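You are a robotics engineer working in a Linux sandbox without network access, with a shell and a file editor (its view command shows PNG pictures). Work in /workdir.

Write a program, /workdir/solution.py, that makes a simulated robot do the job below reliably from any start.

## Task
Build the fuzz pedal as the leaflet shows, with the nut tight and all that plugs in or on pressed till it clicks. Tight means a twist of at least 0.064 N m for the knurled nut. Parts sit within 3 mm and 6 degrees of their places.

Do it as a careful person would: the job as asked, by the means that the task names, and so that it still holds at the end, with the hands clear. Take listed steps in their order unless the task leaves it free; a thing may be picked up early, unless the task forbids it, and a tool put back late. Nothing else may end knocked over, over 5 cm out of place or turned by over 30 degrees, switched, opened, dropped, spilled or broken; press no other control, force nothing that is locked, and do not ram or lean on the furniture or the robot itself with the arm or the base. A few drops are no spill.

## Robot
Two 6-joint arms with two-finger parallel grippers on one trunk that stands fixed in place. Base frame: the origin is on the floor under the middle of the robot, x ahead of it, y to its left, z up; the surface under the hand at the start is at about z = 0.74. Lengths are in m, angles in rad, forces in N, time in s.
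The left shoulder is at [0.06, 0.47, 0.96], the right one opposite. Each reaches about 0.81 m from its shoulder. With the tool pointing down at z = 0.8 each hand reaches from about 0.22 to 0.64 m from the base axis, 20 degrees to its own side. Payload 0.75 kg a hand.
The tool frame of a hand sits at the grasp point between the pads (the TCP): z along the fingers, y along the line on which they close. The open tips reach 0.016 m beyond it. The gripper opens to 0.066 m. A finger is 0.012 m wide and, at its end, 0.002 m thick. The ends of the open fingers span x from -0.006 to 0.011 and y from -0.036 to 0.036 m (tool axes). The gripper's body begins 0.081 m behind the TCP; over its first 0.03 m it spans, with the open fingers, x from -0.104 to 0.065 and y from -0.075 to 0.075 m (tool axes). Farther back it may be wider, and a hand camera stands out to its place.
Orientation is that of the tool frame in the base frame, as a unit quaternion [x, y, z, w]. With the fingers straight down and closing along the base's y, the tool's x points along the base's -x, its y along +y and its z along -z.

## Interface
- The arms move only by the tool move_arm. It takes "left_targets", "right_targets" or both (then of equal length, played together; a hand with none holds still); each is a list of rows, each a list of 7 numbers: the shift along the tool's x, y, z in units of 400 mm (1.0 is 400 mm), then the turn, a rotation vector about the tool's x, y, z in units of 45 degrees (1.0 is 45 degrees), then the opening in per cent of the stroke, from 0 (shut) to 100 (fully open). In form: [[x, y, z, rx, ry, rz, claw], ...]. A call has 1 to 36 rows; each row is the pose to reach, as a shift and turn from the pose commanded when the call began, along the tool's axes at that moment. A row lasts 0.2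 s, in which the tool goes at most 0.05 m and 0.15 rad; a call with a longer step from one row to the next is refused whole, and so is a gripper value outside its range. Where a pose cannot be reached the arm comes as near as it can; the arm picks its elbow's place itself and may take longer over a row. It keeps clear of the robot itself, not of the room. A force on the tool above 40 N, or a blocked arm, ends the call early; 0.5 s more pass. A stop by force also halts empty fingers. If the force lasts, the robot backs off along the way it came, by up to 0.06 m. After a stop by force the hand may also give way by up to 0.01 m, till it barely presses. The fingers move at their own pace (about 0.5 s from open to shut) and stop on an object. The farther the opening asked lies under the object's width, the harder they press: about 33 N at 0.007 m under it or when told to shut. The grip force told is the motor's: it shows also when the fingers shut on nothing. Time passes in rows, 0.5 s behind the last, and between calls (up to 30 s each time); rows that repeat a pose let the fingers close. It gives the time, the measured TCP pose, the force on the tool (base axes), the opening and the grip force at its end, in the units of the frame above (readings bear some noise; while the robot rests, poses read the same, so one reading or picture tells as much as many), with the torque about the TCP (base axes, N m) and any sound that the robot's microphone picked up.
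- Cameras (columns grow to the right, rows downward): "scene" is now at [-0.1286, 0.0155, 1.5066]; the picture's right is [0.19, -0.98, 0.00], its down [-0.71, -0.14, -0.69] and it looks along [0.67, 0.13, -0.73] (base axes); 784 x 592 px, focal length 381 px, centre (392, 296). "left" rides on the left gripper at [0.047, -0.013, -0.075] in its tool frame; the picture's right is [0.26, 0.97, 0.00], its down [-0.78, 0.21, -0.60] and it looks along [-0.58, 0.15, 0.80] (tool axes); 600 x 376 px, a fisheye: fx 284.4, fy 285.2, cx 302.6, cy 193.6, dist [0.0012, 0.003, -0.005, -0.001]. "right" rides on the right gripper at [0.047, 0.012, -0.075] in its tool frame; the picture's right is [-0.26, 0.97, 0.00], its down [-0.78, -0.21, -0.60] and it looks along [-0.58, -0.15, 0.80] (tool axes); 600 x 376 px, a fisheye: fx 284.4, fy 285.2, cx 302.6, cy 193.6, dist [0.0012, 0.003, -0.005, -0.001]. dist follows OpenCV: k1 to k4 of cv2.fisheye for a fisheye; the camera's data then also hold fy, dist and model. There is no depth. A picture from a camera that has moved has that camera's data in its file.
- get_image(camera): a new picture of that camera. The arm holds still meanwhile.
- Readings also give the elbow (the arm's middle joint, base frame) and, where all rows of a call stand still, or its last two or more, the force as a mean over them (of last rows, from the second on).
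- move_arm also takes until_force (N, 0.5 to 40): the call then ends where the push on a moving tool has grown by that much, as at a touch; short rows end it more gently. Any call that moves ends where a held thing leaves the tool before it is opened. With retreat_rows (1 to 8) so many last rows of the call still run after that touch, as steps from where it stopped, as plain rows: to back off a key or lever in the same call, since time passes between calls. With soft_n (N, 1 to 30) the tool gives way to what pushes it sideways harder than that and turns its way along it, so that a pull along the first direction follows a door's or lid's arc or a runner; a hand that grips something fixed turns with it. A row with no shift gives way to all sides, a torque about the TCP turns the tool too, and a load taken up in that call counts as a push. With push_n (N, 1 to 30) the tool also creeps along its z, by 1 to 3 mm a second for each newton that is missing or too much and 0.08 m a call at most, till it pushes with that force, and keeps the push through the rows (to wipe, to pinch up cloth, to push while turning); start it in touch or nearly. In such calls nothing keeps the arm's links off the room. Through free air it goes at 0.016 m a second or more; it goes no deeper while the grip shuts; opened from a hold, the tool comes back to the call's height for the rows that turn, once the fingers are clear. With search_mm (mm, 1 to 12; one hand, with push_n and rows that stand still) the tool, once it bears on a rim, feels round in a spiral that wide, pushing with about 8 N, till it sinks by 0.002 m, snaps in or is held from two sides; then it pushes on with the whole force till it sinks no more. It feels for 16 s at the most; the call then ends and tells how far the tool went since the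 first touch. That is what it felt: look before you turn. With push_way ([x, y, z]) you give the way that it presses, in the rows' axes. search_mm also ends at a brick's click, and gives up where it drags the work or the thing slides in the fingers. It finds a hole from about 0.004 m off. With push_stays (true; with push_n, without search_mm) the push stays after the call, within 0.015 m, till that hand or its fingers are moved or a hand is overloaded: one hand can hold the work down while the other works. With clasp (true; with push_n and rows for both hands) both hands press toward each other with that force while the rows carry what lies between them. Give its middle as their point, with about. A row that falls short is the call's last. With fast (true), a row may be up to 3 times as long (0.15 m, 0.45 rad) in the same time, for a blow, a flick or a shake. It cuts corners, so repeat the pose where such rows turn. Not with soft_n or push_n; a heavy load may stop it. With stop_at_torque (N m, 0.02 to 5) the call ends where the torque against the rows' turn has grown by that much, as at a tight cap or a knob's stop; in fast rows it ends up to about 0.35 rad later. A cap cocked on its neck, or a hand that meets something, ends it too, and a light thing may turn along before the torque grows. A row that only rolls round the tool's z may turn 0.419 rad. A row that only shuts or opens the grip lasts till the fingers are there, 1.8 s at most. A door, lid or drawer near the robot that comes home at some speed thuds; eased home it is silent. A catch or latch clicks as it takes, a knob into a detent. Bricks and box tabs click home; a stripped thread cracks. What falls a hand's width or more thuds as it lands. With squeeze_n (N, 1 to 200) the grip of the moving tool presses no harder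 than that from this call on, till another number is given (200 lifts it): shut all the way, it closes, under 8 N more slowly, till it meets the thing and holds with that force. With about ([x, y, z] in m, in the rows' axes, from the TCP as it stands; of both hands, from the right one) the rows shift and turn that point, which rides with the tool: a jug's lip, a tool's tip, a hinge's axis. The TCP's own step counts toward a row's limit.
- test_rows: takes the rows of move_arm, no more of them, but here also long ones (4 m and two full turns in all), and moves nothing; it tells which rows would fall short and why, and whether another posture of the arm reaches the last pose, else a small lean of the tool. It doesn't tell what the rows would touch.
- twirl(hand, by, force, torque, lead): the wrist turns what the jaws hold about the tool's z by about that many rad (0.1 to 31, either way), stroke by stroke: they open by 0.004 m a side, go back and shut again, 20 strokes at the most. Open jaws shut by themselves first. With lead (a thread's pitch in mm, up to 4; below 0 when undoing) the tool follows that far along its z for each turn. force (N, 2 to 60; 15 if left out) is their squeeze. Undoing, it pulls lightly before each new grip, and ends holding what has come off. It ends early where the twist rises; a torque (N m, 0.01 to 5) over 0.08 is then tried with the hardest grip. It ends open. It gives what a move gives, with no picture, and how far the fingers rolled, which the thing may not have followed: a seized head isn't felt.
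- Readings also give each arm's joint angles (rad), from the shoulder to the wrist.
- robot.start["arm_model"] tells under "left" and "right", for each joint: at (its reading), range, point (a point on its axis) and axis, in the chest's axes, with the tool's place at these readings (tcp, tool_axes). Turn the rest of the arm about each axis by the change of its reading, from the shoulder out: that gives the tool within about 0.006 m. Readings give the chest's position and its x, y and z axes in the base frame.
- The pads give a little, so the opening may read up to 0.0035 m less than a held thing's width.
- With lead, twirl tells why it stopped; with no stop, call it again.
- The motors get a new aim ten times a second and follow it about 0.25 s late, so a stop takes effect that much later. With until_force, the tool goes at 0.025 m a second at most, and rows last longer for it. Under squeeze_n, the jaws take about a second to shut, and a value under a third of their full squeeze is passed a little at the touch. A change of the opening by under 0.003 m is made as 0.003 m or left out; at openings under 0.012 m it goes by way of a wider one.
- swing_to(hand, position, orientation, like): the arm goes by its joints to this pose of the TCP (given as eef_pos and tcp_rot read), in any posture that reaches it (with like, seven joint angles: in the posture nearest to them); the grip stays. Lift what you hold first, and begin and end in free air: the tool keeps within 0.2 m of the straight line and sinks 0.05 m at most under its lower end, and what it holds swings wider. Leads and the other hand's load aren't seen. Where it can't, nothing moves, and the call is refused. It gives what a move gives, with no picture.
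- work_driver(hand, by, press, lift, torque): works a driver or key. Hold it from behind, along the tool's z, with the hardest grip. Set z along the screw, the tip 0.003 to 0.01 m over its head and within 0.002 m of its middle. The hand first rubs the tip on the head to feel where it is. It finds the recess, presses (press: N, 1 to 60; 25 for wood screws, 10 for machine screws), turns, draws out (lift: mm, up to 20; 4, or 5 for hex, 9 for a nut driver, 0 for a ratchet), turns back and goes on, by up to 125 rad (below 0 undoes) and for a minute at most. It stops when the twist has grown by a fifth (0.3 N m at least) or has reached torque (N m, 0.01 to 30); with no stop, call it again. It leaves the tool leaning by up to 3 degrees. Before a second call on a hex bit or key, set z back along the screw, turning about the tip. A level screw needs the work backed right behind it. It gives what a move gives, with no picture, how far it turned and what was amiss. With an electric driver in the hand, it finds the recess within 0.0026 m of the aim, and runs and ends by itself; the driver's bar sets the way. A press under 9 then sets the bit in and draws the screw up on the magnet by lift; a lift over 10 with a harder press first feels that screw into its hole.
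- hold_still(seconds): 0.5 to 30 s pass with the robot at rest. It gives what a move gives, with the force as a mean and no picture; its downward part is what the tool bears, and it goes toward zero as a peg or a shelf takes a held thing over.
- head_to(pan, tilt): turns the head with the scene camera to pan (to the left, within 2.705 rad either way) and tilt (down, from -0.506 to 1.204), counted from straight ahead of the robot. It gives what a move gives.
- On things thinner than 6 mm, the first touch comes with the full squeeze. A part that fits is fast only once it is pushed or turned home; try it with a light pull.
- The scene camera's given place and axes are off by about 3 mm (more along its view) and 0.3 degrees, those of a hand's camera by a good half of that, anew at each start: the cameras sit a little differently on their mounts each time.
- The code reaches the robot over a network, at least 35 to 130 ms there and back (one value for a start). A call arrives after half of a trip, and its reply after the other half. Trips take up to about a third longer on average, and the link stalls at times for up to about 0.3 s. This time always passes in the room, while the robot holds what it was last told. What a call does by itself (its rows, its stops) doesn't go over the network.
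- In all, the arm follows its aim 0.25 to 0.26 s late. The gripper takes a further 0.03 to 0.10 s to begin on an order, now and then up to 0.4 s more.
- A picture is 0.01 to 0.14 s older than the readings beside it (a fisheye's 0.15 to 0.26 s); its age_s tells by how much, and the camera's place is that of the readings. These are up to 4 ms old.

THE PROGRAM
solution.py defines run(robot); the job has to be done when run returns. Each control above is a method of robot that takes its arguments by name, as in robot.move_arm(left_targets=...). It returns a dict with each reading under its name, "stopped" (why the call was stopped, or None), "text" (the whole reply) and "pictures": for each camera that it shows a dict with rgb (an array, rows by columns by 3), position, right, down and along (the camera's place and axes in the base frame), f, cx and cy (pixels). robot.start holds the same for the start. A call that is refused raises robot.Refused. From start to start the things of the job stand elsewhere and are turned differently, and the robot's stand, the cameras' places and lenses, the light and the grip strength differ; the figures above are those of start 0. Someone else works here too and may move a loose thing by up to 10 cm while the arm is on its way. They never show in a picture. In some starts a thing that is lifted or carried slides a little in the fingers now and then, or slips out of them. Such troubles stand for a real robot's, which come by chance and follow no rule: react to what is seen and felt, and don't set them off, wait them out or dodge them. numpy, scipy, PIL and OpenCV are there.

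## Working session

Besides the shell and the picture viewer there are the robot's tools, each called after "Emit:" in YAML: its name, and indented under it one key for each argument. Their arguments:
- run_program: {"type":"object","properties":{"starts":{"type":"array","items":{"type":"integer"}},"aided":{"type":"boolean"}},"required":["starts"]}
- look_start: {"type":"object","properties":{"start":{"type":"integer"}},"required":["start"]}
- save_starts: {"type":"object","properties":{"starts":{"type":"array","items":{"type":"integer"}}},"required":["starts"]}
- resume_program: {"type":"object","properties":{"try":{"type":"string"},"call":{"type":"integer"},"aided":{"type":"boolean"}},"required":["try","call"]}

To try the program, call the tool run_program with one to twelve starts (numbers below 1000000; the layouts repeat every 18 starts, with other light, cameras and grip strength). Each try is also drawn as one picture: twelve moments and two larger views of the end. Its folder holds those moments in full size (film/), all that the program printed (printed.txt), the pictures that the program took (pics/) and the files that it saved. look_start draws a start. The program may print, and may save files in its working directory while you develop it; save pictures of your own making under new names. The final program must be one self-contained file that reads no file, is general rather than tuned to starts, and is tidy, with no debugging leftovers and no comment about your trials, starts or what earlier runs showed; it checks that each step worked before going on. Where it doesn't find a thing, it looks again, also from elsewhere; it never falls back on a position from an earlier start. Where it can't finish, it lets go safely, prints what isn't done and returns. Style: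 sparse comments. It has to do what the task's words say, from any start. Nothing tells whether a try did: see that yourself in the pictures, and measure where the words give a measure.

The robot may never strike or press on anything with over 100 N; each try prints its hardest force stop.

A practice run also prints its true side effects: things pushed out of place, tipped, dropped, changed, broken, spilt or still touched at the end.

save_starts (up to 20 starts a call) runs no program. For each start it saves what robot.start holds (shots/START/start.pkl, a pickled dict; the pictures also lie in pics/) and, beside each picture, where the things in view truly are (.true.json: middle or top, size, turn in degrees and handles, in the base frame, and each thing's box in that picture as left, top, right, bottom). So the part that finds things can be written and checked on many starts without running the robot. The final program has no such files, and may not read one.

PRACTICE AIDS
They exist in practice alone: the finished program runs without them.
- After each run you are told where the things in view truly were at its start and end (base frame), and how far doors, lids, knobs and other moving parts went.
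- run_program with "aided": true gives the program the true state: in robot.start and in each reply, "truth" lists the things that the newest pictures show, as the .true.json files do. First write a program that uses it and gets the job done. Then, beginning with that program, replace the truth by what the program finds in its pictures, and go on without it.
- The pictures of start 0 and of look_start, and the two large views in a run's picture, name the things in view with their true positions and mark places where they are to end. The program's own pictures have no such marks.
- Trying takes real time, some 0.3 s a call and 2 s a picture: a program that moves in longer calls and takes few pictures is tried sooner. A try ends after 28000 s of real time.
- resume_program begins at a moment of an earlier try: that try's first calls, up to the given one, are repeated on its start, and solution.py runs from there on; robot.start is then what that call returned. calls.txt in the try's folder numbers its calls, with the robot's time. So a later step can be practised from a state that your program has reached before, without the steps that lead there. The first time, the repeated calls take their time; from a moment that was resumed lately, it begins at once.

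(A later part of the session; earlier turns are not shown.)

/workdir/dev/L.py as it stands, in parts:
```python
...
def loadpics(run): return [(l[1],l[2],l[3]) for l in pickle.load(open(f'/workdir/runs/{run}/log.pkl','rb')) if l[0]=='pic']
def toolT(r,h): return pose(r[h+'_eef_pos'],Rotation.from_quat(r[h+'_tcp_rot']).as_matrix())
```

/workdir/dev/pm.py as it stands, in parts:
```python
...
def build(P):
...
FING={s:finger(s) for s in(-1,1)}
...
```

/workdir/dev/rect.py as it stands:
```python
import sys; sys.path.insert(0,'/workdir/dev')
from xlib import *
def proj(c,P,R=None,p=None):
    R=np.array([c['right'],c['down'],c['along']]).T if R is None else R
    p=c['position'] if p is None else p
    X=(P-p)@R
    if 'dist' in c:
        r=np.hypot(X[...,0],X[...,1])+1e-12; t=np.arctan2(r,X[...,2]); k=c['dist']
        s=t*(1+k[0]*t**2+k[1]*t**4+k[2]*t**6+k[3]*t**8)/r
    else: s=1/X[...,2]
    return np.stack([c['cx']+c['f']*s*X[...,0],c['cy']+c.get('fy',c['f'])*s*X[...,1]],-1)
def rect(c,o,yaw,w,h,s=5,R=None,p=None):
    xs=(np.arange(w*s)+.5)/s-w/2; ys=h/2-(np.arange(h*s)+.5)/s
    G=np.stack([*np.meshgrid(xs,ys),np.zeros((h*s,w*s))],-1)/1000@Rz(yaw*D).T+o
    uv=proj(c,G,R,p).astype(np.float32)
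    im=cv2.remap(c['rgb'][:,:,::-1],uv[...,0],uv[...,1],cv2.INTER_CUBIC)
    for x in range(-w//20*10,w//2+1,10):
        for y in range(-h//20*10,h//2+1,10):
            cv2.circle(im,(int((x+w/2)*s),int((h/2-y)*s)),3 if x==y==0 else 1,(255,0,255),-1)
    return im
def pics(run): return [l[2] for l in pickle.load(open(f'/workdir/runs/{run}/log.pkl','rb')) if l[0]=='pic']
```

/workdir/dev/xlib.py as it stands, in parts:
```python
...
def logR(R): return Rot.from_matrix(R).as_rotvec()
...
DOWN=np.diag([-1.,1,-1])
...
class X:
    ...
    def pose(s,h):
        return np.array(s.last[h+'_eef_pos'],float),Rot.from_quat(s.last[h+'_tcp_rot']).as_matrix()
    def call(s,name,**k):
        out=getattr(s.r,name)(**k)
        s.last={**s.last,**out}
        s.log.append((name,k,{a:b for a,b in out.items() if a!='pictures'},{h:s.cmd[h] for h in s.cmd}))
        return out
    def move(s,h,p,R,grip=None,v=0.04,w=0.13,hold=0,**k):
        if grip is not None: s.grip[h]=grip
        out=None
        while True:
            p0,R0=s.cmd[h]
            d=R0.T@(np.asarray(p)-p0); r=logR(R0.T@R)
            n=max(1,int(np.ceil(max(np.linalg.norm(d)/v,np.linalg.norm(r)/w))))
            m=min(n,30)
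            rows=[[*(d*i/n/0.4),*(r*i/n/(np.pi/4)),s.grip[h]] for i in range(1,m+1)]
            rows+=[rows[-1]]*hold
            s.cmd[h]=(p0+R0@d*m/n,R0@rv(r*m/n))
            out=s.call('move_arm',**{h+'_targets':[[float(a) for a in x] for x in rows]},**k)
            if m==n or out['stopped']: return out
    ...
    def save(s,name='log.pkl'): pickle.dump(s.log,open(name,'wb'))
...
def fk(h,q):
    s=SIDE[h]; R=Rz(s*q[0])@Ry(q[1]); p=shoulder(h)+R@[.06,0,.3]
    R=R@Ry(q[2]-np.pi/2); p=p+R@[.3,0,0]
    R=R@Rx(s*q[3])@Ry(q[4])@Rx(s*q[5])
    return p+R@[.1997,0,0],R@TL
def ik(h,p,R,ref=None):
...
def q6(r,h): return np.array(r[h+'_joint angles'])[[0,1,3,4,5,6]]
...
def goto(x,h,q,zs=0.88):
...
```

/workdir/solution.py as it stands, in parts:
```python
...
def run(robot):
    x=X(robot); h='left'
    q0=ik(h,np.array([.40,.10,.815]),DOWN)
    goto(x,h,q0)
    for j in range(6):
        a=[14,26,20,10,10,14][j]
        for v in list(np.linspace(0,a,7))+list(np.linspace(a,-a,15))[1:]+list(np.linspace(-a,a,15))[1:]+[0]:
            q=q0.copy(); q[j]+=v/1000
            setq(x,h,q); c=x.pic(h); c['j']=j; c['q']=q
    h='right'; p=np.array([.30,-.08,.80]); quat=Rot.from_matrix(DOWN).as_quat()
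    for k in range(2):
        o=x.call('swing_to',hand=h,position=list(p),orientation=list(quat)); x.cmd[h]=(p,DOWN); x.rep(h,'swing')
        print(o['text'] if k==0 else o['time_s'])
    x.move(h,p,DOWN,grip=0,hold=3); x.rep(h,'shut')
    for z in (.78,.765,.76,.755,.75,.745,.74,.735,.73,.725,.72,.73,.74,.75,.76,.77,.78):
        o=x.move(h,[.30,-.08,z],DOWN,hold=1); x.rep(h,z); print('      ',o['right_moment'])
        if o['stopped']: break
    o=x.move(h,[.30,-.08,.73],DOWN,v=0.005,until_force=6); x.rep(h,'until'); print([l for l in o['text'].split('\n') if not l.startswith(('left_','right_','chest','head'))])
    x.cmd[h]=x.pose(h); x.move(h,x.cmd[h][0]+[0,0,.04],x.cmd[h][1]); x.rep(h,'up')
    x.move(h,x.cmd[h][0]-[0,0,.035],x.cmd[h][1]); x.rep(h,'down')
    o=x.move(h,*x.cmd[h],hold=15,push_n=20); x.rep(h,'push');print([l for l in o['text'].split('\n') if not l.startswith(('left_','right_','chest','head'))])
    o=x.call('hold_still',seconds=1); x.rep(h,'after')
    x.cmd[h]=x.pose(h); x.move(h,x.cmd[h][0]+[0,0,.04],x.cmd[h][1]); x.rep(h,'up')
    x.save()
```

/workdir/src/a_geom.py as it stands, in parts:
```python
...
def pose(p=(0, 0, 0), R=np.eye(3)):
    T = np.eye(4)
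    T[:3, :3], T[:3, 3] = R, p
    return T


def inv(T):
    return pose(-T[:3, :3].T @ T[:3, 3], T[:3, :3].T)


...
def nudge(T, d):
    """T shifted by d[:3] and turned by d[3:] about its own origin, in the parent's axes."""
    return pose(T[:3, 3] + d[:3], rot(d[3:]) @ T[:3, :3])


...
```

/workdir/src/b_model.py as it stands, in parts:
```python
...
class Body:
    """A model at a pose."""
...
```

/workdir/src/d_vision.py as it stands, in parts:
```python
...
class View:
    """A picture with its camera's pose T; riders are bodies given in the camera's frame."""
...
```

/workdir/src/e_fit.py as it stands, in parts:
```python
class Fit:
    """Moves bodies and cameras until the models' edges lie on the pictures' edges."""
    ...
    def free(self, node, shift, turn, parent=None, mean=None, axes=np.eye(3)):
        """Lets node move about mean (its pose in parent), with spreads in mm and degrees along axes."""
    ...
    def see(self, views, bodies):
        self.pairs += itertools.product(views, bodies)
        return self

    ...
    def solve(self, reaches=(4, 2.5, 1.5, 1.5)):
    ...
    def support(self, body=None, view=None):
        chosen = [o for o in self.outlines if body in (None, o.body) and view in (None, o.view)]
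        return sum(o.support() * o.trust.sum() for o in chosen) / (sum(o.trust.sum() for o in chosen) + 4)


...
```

Emit:
run_program:
  starts: [0]

```text
start 0: the program ran to its end; ended at 197 s after 450 calls; force stops 1, the hardest at 46 N; side effects: none; picture: runs/006_start0/film.png
truly, at the start (base frame, m): pedal base middle [0.441, 0.007, 0.75], turned -79.0 degrees; pedal cover middle [0.431, -0.1, 0.755], turned -86.0 degrees; switch washer middle [0.564, -0.158, 0.754], turned -86.0 degrees; circuit board middle [0.467, 0.1, 0.756], turned -98.0 degrees; pedal battery middle [0.597, 0.282, 0.748], turned -66.0 degrees; transistor middle [0.553, 0.138, 0.745], turned -74.0 degrees; transistor middle [0.325, 0.175, 0.745], turned 33.0 degrees; white jack socket middle [0.444, 0.162, 0.747], turned -116.0 degrees; black jack socket middle [0.609, 0.182, 0.747], turned -76.0 degrees; red potentiometer middle [0.49, 0.297, 0.748], turned 168.0 degrees; yellow potentiometer middle [0.601, 0.013, 0.748], turned -77.0 degrees; blue potentiometer middle [0.442, 0.202, 0.748], turned 172.0 degrees; foot switch middle [0.288, 0.092, 0.748], turned 58.0 degrees; knurled nut middle [0.436, -0.19, 0.744], turned -104.0 degrees; red knob middle [0.567, -0.034, 0.748], turned 116.0 degrees; yellow knob middle [0.386, -0.247, 0.748], turned 43.0 degrees
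truly, at the end (base frame, m): pedal base middle [0.441, 0.007, 0.75], turned -79.0 degrees; pedal cover middle [0.431, -0.1, 0.755], turned -86.0 degrees; switch washer middle [0.564, -0.158, 0.754], turned -86.0 degrees; circuit board middle [0.467, 0.1, 0.756], turned -98.0 degrees; pedal battery middle [0.597, 0.282, 0.748], turned -66.0 degrees; transistor middle [0.553, 0.138, 0.745], turned -74.0 degrees; transistor middle [0.325, 0.175, 0.745], turned 33.0 degrees; white jack socket middle [0.444, 0.162, 0.747], turned -116.0 degrees; black jack socket middle [0.609, 0.182, 0.747], turned -76.0 degrees; red potentiometer middle [0.49, 0.297, 0.748], turned 168.0 degrees; yellow potentiometer middle [0.601, 0.013, 0.748], turned -77.0 degrees; blue potentiometer middle [0.442, 0.202, 0.748], turned 172.0 degrees; foot switch middle [0.288, 0.092, 0.748], turned 58.0 degrees; red knob middle [0.567, -0.034, 0.748], turned 116.0 degrees; yellow knob middle [0.386, -0.247, 0.748], turned 43.0 degrees; switch topper middle [0.305, -0.199, 0.746], turned 129.0 degrees
rr mm [ 0.  -4.3  6. ] rot [-0.46  0.34 -0.34] F [-4.3, -8.4, 20.9] gap 0.0 q [1.014, 0.675, 0.0, 1.632, 0.0, 0.845, 1.019] None
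       [-0.21, 0.22, 0.04]
0.745 right p [ 0.3001 -0.0843  0.7559] err mm [ 0.1 -4.3 10.9] rot [-0.46  0.23 -0.34] F [-5.3, -10.7, 28.5] gap 0.0 q [1.014, 0.675, 0.0, 1.632, 0.0, 0.843, 1.019] None
       [-0.32, 0.3, 0.03]
0.74 right p [ 0.3002 -0.0843  0.7559] err mm [ 0.2 -4.3 15.9] rot [-0.46  0.23 -0.34] F [-9.2, -14.0, 36.1] gap 0.0 q [1.014, 0.675, 0.0, 1.632, 0.0, 0.843, 1.019] None
       [-0.36, 0.41, 0.04]
0.735 right p [ 0.2999 -0.0849  0.7561] err mm [-0.1 -4.9 21.1] rot [-0.69  0.23 -0.11] F [-1.3, -4.1, 9.1] gap 0.0 q [1.016, 0.675, 0.0, 1.632, -0.005, 0.846, 1.019] stopped in row 1 (right hand): the force on the tool passed its limit at 46 N (the readings are from after the stop); the commanded pose is now the measured one
       [-0.06, 0.03, 0.05]
until right p [ 0.2997 -0.0852  0.7559] err mm [-0.3 -5.2 25.9] rot [-0.69  0.23 -0.11] F [-1.1, -1.0, 3.2] gap 0.0 q [1.016, 0.675, 0.0, 1.632, -0.005, 0.848, 1.019] stopped in row 2 (right hand): the force on the tool changed by as much as was asked; the commanded pose now lies on the row's line, as far along as the tool got
['time_s: 188.9', "right joints allow a turn about the tool's z of: [1.92, -4.014]", 'stops so far: 1, the hardest at 46 N', "stopped in row 2 (right hand): the force on the tool changed by as much as was asked; the commanded pose now lies on the row's line, as far along as the tool got"]
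up right p [ 0.2982 -0.0879  0.7883] err mm [-1.5 -2.7 -7.6] rot [-0.69  0.23  0.  ] F [0.8, 1.1, -2.6] gap 0.0 q [1.016, 0.604, 0.0, 1.632, -0.005, 0.93, 1.019] None
down right p [ 0.3005 -0.084   0.766 ] err mm [0.8 1.2 5.1] rot [ 0.34 -0.34  0.  ] F [-1.8, -1.9, 1.4] gap 0.0 q [1.016, 0.653, 0.0, 1.632, -0.005, 0.862, 1.019] None
push right p [ 0.301  -0.0835  0.7558] err mm [ 1.3  1.7 -5.1] rot [ 0.34 -0.34  0.12] F [-6.9, -12.5, 22.1] gap 0.0 q [1.016, 0.675, 0.0, 1.632, -0.005, 0.84, 1.019] None
['time_s: 194.3', "right joints allow a turn about the tool's z of: [1.92, -4.014]", 'stops so far: 1, the hardest at 46 N']
after right p [ 0.301  -0.0835  0.7558] err mm [ 1.3  1.7 -5.1] rot [ 0.34 -0.34  0.12] F [-5.9, -12.0, 21.8] gap 0.0 q [1.016, 0.675, 0.0, 1.632, -0.005, 0.84, 1.019] None
up right p [ 0.298  -0.0877  0.7728] err mm [ -3.   -4.2 -23. ] rot [-1.26  0.69 -0.12] F [0.0, 0.9, -2.9] gap 0.0 q [1.016, 0.639, 0.0, 1.632, -0.005, 0.902, 1.019] None
```

```bash
cd /workdir; cat runs/006_start0/printed.txt | grep -v '^left\|^right_\|^chest\|^head' | sed 's/ q \[.*\]//; s/gap [0-9.]*//' | paste -sd' ' | sed 's/None/\n/g' | head -22
```

```text
swing right p [ 0.3018 -0.0826  0.7968] err mm [ 1.8 -2.6 -3.2] rot [-0.34  0.34  0.  ] F [0.5, -0.2, -0.1]  
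 time_s: 177.7 swing right p [ 0.3018 -0.0826  0.7965] err mm [ 1.8 -2.6 -3.5] rot [-0.34  0.34  0.  ] F [0.0, 0.8, -0.1]  
 178.5 shut right p [ 0.3013 -0.0835  0.7951] err mm [ 1.3 -3.5 -4.9] rot [-0.46  0.34 -0.34] F [1.0, 0.2, 1.6]  
 0.78 right p [ 0.3007 -0.0831  0.777 ] err mm [ 0.7 -3.1 -3. ] rot [-0.23  0.11 -0.34] F [0.9, 0.7, 1.4]  
        [0.0, 0.02, 0.08] 0.765 right p [ 0.3006 -0.0833  0.7617] err mm [ 0.6 -3.3 -3.3] rot [-0.23  0.11 -0.34] F [0.5, 1.2, 0.4]  
        [-0.02, 0.0, 0.06] 0.76 right p [ 0.2998 -0.0844  0.7562] err mm [-0.2 -4.4 -3.8] rot [-0.46  0.34 -0.34] F [-0.2, -1.4, 1.7]  
        [-0.04, 0.03, 0.03] 0.755 right p [ 0.2999 -0.0843  0.756 ] err mm [-0.1 -4.3  1. ] rot [-0.46  0.34 -0.34] F [-2.6, -4.6, 11.2]  
        [-0.09, 0.04, -0.01] 0.75 right p [ 0.3    -0.0843  0.756 ] err mm [ 0.  -4.3  6. ] rot [-0.46  0.34 -0.34] F [-4.3, -8.4, 20.9]  
        [-0.21, 0.22, 0.04] 0.745 right p [ 0.3001 -0.0843  0.7559] err mm [ 0.1 -4.3 10.9] rot [-0.46  0.23 -0.34] F [-5.3, -10.7, 28.5]  
        [-0.32, 0.3, 0.03] 0.74 right p [ 0.3002 -0.0843  0.7559] err mm [ 0.2 -4.3 15.9] rot [-0.46  0.23 -0.34] F [-9.2, -14.0, 36.1]  
        [-0.36, 0.41, 0.04] 0.735 right p [ 0.2999 -0.0849  0.7561] err mm [-0.1 -4.9 21.1] rot [-0.69  0.23 -0.11] F [-1.3, -4.1, 9.1]  stopped in row 1 (right hand): the force on the tool passed its limit at 46 N (the readings are from after the stop); the commanded pose is now the measured one        [-0.06, 0.03, 0.05] until right p [ 0.2997 -0.0852  0.7559] err mm [-0.3 -5.2 25.9] rot [-0.69  0.23 -0.11] F [-1.1, -1.0, 3.2]  stopped in row 2 (right hand): the force on the tool changed by as much as was asked; the commanded pose now lies on the row's line, as far along as the tool got ['time_s: 188.9', "right joints allow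 a turn about the tool's z of: [1.92, -4.014]", 'stops so far: 1, the hardest at 46 N', "stopped in row 2 (right hand): the force on the tool changed by as much as was asked; the commanded pose now lies on the row's line, as far along as the tool got"] up right p [ 0.2982 -0.0879  0.7883] err mm [-1.5 -2.7 -7.6] rot [-0.69  0.23  0.  ] F [0.8, 1.1, -2.6]  
 down right p [ 0.3005 -0.084   0.766 ] err mm [0.8 1.2 5.1] rot [ 0.34 -0.34  0.  ] F [-1.8, -1.9, 1.4]  
 push right p [ 0.301  -0.0835  0.7558] err mm [ 1.3  1.7 -5.1] rot [ 0.34 -0.34  0.12] F [-6.9, -12.5, 22.1]  
 ['time_s: 194.3', "right joints allow a turn about the tool's z of: [1.92, -4.014]", 'stops so far: 1, the hardest at 46 N'] after right p [ 0.301  -0.0835  0.7558] err mm [ 1.3  1.7 -5.1] rot [ 0.34 -0.34  0.12] F [-5.9, -12.0, 21.8]  
 up right p [ 0.298  -0.0877  0.7728] err mm [ -3.   -4.2 -23. ] rot [-1.26  0.69 -0.12] F [0.0, 0.9, -2.9]  
```

```bash
cd /workdir; export OMP_NUM_THREADS=1; cat > dev/bl.py <<'EOF'
exec(open('/workdir/dev/L.py').read())
sys.path.insert(0,'dev'); import xlib as xl
b1,v1,PAR=pickle.load(open('dev/cal1.pkl','rb')); M=build(PAR)
B=[Body(n,M[k],T) for n,k,T in b1 if k not in('cap','blue knob')]
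mount=np.array([ 0.46,0.36,-0.12,0.61,-1.05,-1.02])*1e-3
rows=[]; dq=np.array([11,-5,12,-28,-20,8])*1e-3; h='left'; m=None
for h,c,r in loadpics('006_start0'):
    v=View(c); rd=toolT(r,h)
    if m is None: m0=inv(rd)@v.T; m=nudge(m0,mount)
    rd2=v.T@inv(m0); q=xl.ik(h,rd2[:3,3],rd2[:3,:3])
    v.T=pose(*xl.fk(h,q+dq))@m
    v.riders=[Body(s,FING[s],inv(m)@pose([0,s*.033,0])) for s in(-1,1)]
    near=[b for b in B if np.linalg.norm(b.centre-v.T[:3,3])<.32]
    f=Fit(B).free(v,6,3).see([v],near).solve((4,2.5,1.5,1.5))
    t=v.T@inv(m); qt=xl.ik(h,t[:3,3],t[:3,:3])
    rows.append(np.r_[c['j'],c['q'],q,qt,xl.q6(r,h),f.support()])
rows=np.array(rows); np.save('dev/bl.npy',rows)
EOF
python3 dev/bl.py; cat > dev/bl2.py <<'EOF'
import numpy as np,cv2
np.set_printoptions(precision=2,suppress=True,linewidth=200)
R=np.load('dev/bl.npy'); C,Q,T,J=R[:,1:7],R[:,7:13],R[:,13:19],R[:,19:25]
print('support',R[:,-1].min(),R[:,-1].mean()); print('true-read',(T-Q).mean(0)*1000,(T-Q).std(0)*1000); print('joint-read - pose',(J-Q).mean(0)*1000,(J-Q).std(0)*1000)
W,H=1700,200
im=np.full((H*6,W,3),255,'u1')
for j in range(6):
    m=np.median(C[:,j]); s=H/2/0.028
    for A,col in((C[:,j]-m,(255,0,0)),(Q[:,j]-m,(0,0,255)),(T[:,j]-m-np.median(T[:,j]-Q[:,j]),(0,150,0))):
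        pts=np.c_[np.arange(len(A))*W/len(A),H*j+H/2-A*s]
        cv2.polylines(im,[(pts*16).astype(int)],False,col,1,cv2.LINE_AA,4)
cv2.imwrite('pics/m.png',im)
EOF
python3 dev/bl2.py
```

```text
support 0.5534730298291382 0.6912375829798363
true-read [ 12.33  -5.77  12.9  -31.75 -24.07  12.33] [0.4  0.46 0.9  0.91 1.39 0.69]
joint-read - pose [-0.48  1.71 -3.88  0.1   4.35  0.1 ] [0.58 0.69 0.9  0.62 0.87 0.69]
```

View /workdir/pics/m.png

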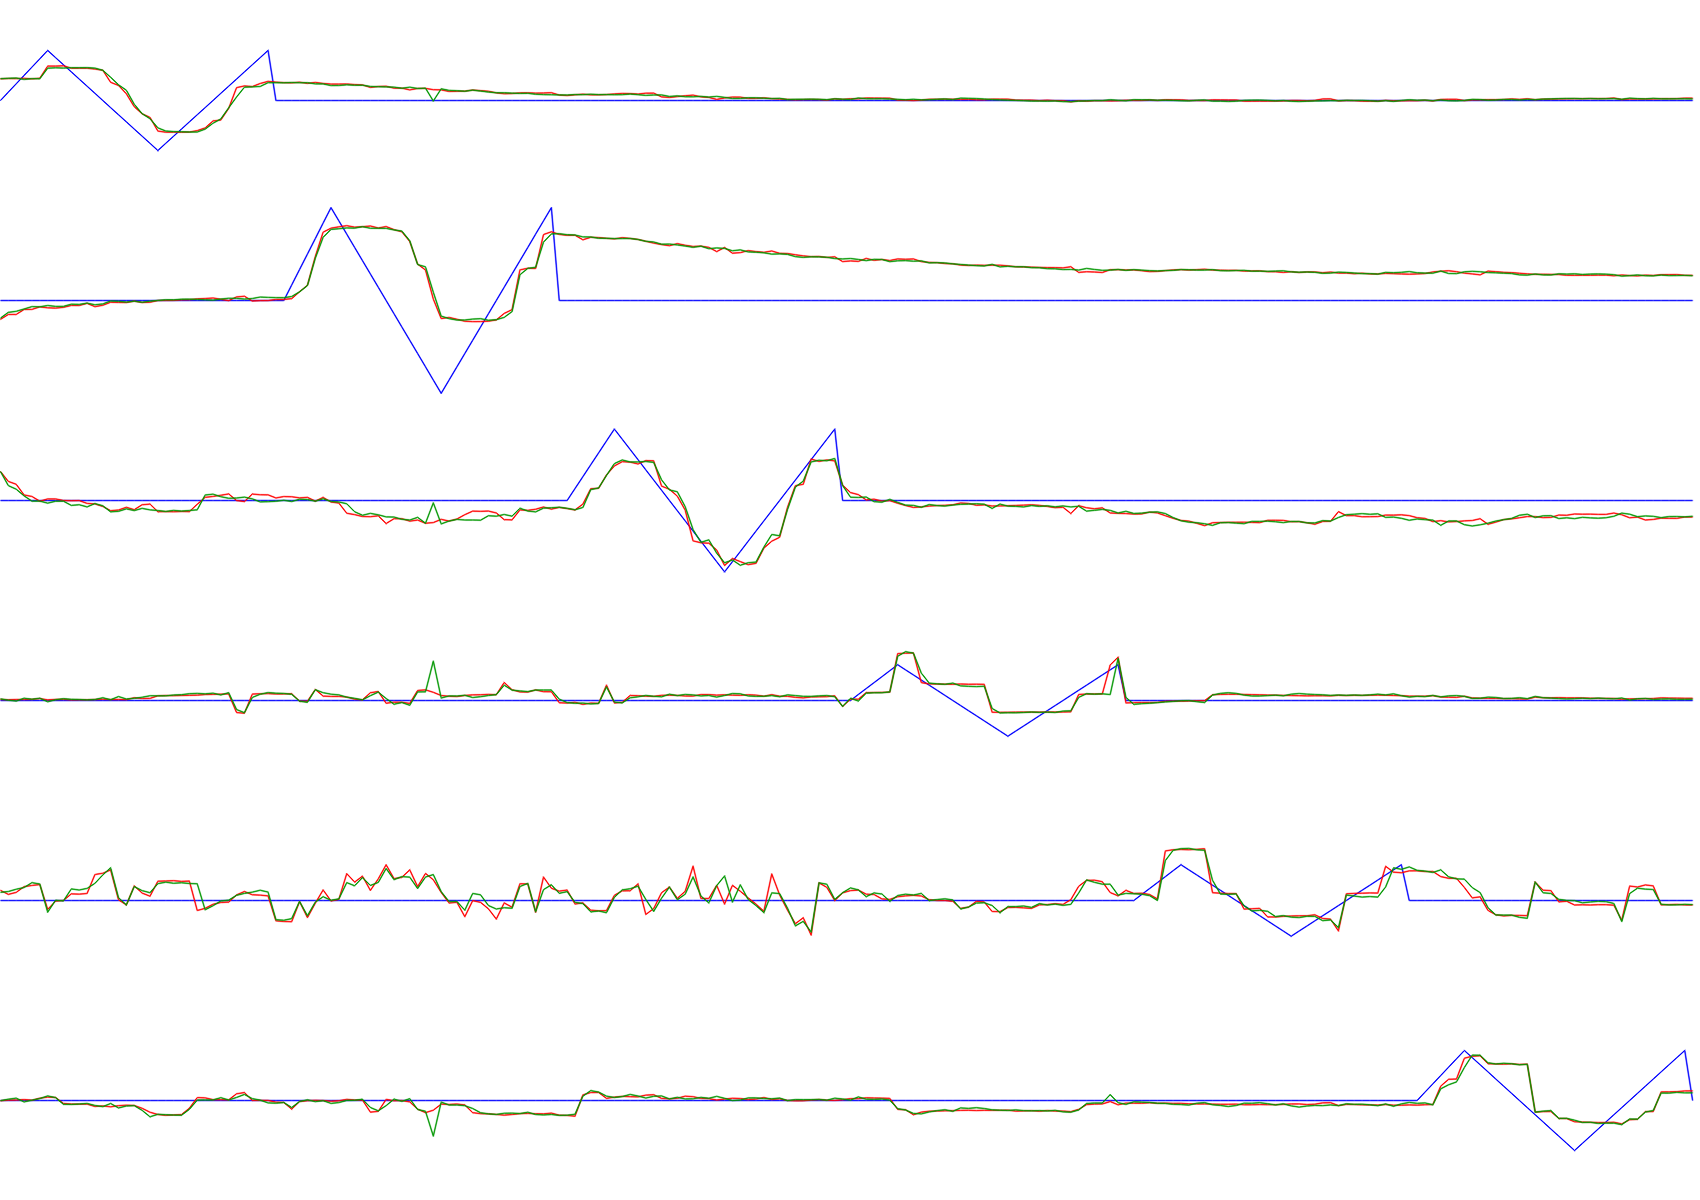

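```bash
cd /workdir; cat > dev/e5.py <<'EOF'
def setq(x,h,qs,**k):
    p0,R0=x.cmd[h]; rows=[]
    for q in qs:
        p,R=fk(h,q); rows.append([*map(float,R0.T@(p-p0)/.4),*map(float,logR(R0.T@R)/(np.pi/4)),x.grip[h]])
    x.cmd[h]=(p,R)
    return x.call('move_arm',**{h+'_targets':rows},**k)
def run(robot):
    x=X(robot); h='left'
    p0=np.array([.35,.03,.815]); q0=ik(h,p0,DOWN)
    goto(x,h,q0)
    o=robot.test_rows(left_targets=[[0,0,0,0,0,0,100]]); print(o.keys())
    for i in range(12): x.call('hold_still',seconds=0.5)
    for i in range(20): setq(x,h,[q0])
    for i in range(10): setq(x,h,[q0]*4)
    for j in (4,3):
        for v in list(range(0,30))+list(range(30,0,-1)):
            q=q0.copy(); q[j]+=v/1000; setq(x,h,[q])
    for v in list(range(0,30))+list(range(30,0,-1)):
        setq(x,h,[ik(h,p0-[0,0,v/1000],DOWN)])
    for i in range(12):
        setq(x,h,[ik(h,p0+[0,0,v/1000],DOWN) for v in (10,20,20)])
        setq(x,h,[ik(h,p0+[0,0,v/1000],DOWN) for v in (15,10,5,0)])
        setq(x,h,[ik(h,p0+[0,0,v/1000],DOWN) for v in (-1,-2,-3,-4,-5)])
        x.call('hold_still',seconds=1)
    x.save()
EOF
cat dev/xlib.py dev/e5.py > solution.py; cat > dev/ts.py <<'EOF'
import sys; sys.path.insert(0,'dev')
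from rect import *
L=pickle.load(open(f'runs/{sys.argv[1]}/log.pkl','rb')); h='left'
L=[l for l in L if l[0] in('move_arm','hold_still')][int(sys.argv[2]):]
Q=np.array([q6(l[2],h) for l in L]); C=np.array([ik(h,*l[3][h]) for l in L])
P=np.array([l[2][h+'_eef_pos'] for l in L]); PC=np.array([l[3][h][0] for l in L])
W,H=1800,130
im=np.full((H*9,W,3),255,'u1')
for j in range(9):
    c,q,s=(C[:,j],Q[:,j],H/2/.035) if j<6 else (PC[:,j-6],P[:,j-6],H/2/.006)
    m=np.median(c)
    if j==8 or j in(1,): q=q-c+m; c=c*0+m; s=s*(.6 if j==8 else 1)
    for A,col in((c-m,(255,0,0)),(q-m,(0,0,255))):
        pts=np.c_[np.arange(len(A))*W/len(A),H*j+H/2-A*s]
        cv2.polylines(im,[(pts*16).astype(int)],False,col,1,cv2.LINE_AA,4)
    cv2.putText(im,f'{"q0 q1-cmd q2 q3 q4 q5 x y z-cmd".split()[j]} +-{H/2/s*1000:.0f}',(5,H*j+15),0,.5,(0,0,0))
cv2.imwrite('pics/m.png',im)
EOF
```

```text
(no output)
```

Emit:
run_program:
  starts: [0]

```text
start 0: the program ran to its end; ended at 246 s after 272 calls; force stops 0; side effects: none; picture: runs/007_start0/film.png
truly, at the start (base frame, m): pedal base middle [0.441, 0.007, 0.75], turned -79.0 degrees; pedal cover middle [0.431, -0.1, 0.755], turned -86.0 degrees; switch washer middle [0.564, -0.158, 0.754], turned -86.0 degrees; circuit board middle [0.467, 0.1, 0.756], turned -98.0 degrees; pedal battery middle [0.597, 0.282, 0.748], turned -66.0 degrees; transistor middle [0.553, 0.138, 0.745], turned -74.0 degrees; transistor middle [0.325, 0.175, 0.745], turned 33.0 degrees; white jack socket middle [0.444, 0.162, 0.747], turned -116.0 degrees; black jack socket middle [0.609, 0.182, 0.747], turned -76.0 degrees; red potentiometer middle [0.49, 0.297, 0.748], turned 168.0 degrees; yellow potentiometer middle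 [0.601, 0.013, 0.748], turned -77.0 degrees; blue potentiometer middle [0.442, 0.202, 0.748], turned 172.0 degrees; foot switch middle [0.288, 0.092, 0.748], turned 58.0 degrees; knurled nut middle [0.436, -0.19, 0.744], turned -104.0 degrees; red knob middle [0.567, -0.034, 0.748], turned 116.0 degrees; yellow knob middle [0.386, -0.247, 0.748], turned 43.0 degrees
truly, at the end (base frame, m): pedal base middle [0.441, 0.007, 0.75], turned -79.0 degrees; pedal cover middle [0.431, -0.1, 0.755], turned -86.0 degrees; switch washer middle [0.564, -0.158, 0.754], turned -86.0 degrees; circuit board middle [0.467, 0.1, 0.756], turned -98.0 degrees; pedal battery middle [0.597, 0.282, 0.748], turned -66.0 degrees; transistor middle [0.553, 0.138, 0.745], turned -74.0 degrees; transistor middle [0.325, 0.175, 0.745], turned 33.0 degrees; white jack socket middle [0.444, 0.162, 0.747], turned -116.0 degrees; black jack socket middle [0.609, 0.182, 0.747], turned -76.0 degrees; red potentiometer middle [0.49, 0.297, 0.748], turned 168.0 degrees; yellow potentiometer middle [0.601, 0.013, 0.748], turned -77.0 degrees; blue potentiometer middle [0.442, 0.202, 0.748], turned 172.0 degrees; foot switch middle [0.288, 0.092, 0.748], turned 58.0 degrees; knurled nut middle [0.436, -0.19, 0.744], turned -104.0 degrees; red knob middle [0.567, -0.034, 0.748], turned 116.0 degrees; yellow knob middle [0.386, -0.247, 0.748], turned 43.0 degrees
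dict_keys(['stopped', 'text', 'every row is in reach', 'pictures'])
```

```bash
cd /workdir; python3 dev/ts.py 007_start0 0
```

```text
(no output)
```

View /workdir/pics/m.png

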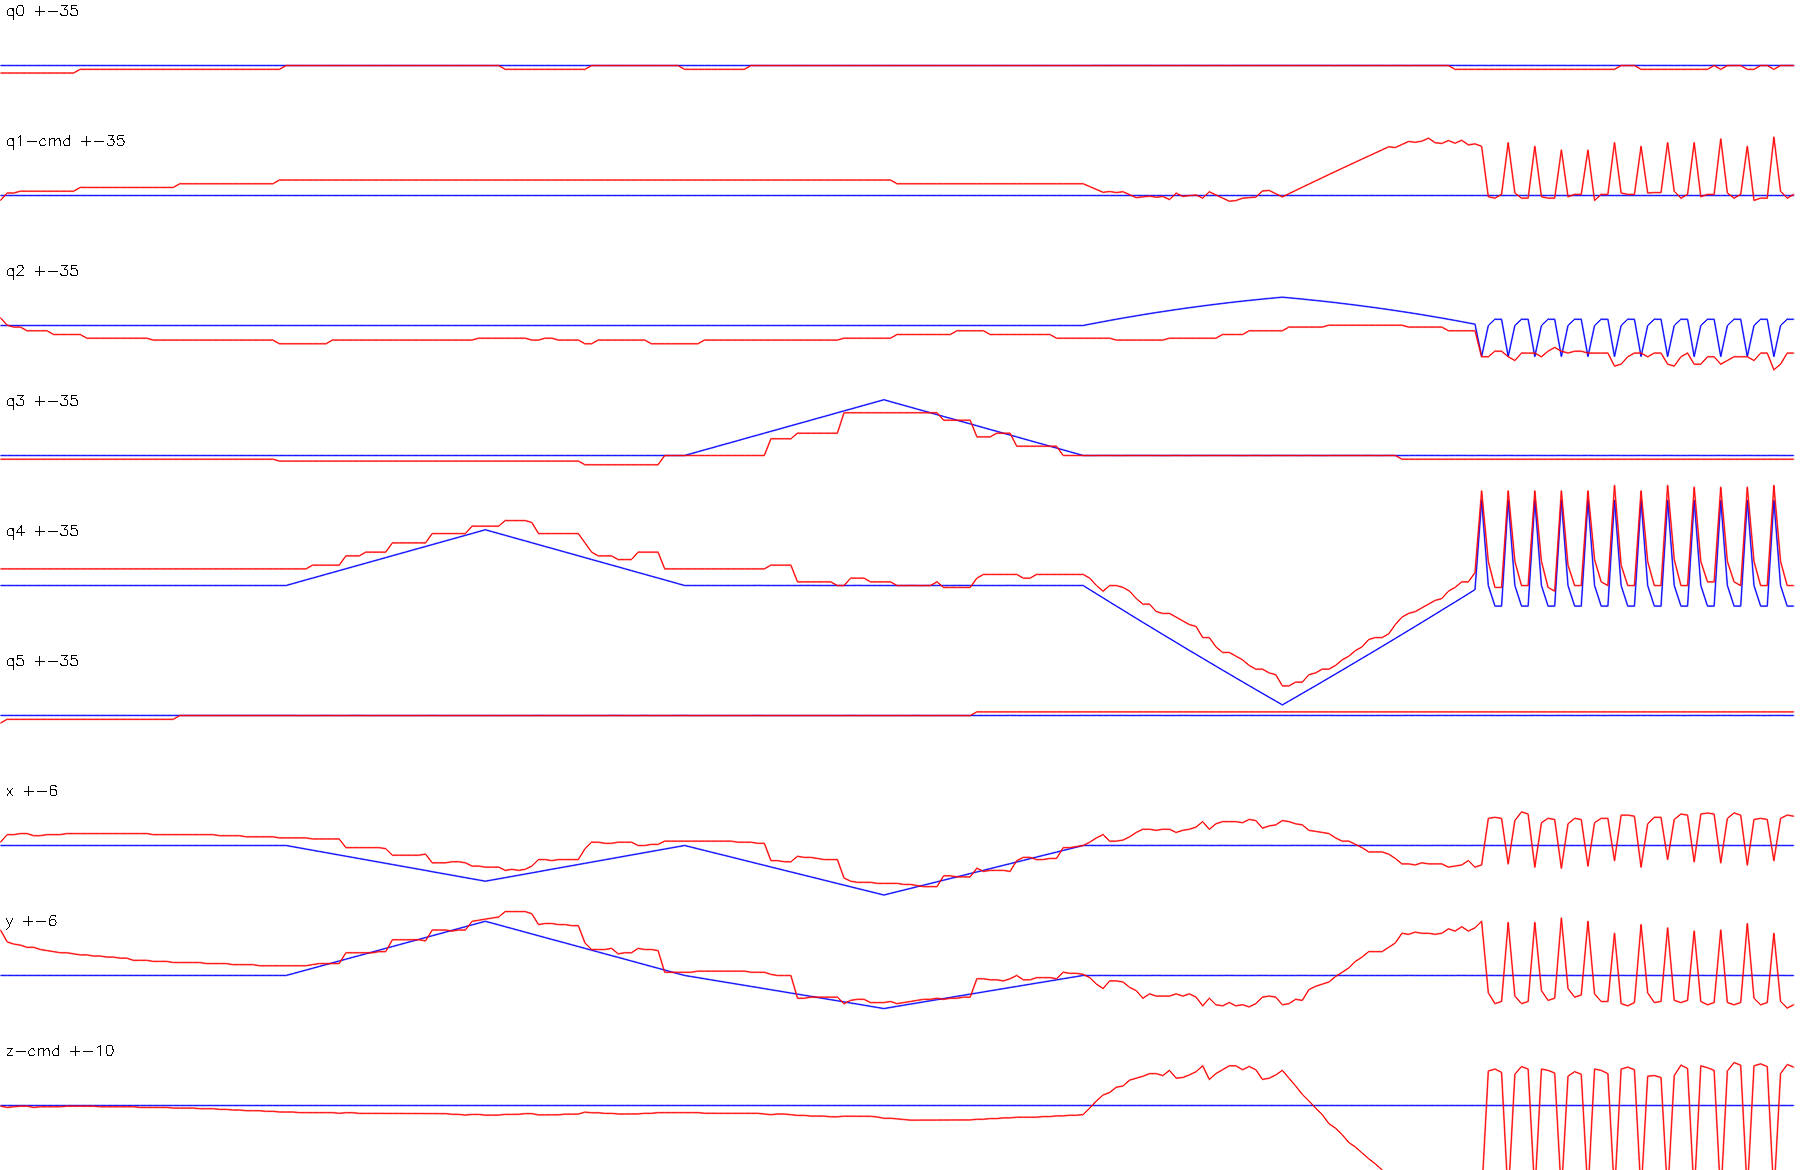

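```bash
cd /workdir; ls; ls src dev runs; wc -l src/* dev/*.py
```

```text
dev
pics
runs
shots
solution.py
src
start0
dev:
L.py
ba.py
bl.npy
bl.py
bl2.py
cal.py
cal0.pkl
cal1.pkl
cal2.py
cam.py
e1.py
e2.py
e3.py
e4.py
e5.py
fing.py
fr.py
kin.py
pm.py
rect.py
shape.py
ts.py
xlib.py

runs:
002_start0
003_start0
004_start0
005_start0
006_start0
007_start0

src:
a_geom.py
b_model.py
d_vision.py
e_fit.py
   81 src/a_geom.py
  106 src/b_model.py
  151 src/d_vision.py
   95 src/e_fit.py
   20 dev/L.py
   37 dev/ba.py
   17 dev/bl.py
   12 dev/bl2.py
   25 dev/cal.py
   25 dev/cal2.py
   11 dev/cam.py
   23 dev/e1.py
   19 dev/e2.py
   29 dev/e3.py
   28 dev/e4.py
   25 dev/e5.py
   34 dev/fing.py
   27 dev/fr.py
   15 dev/kin.py
   52 dev/pm.py
   21 dev/rect.py
    8 dev/shape.py
   17 dev/ts.py
  111 dev/xlib.py
  989 total
```

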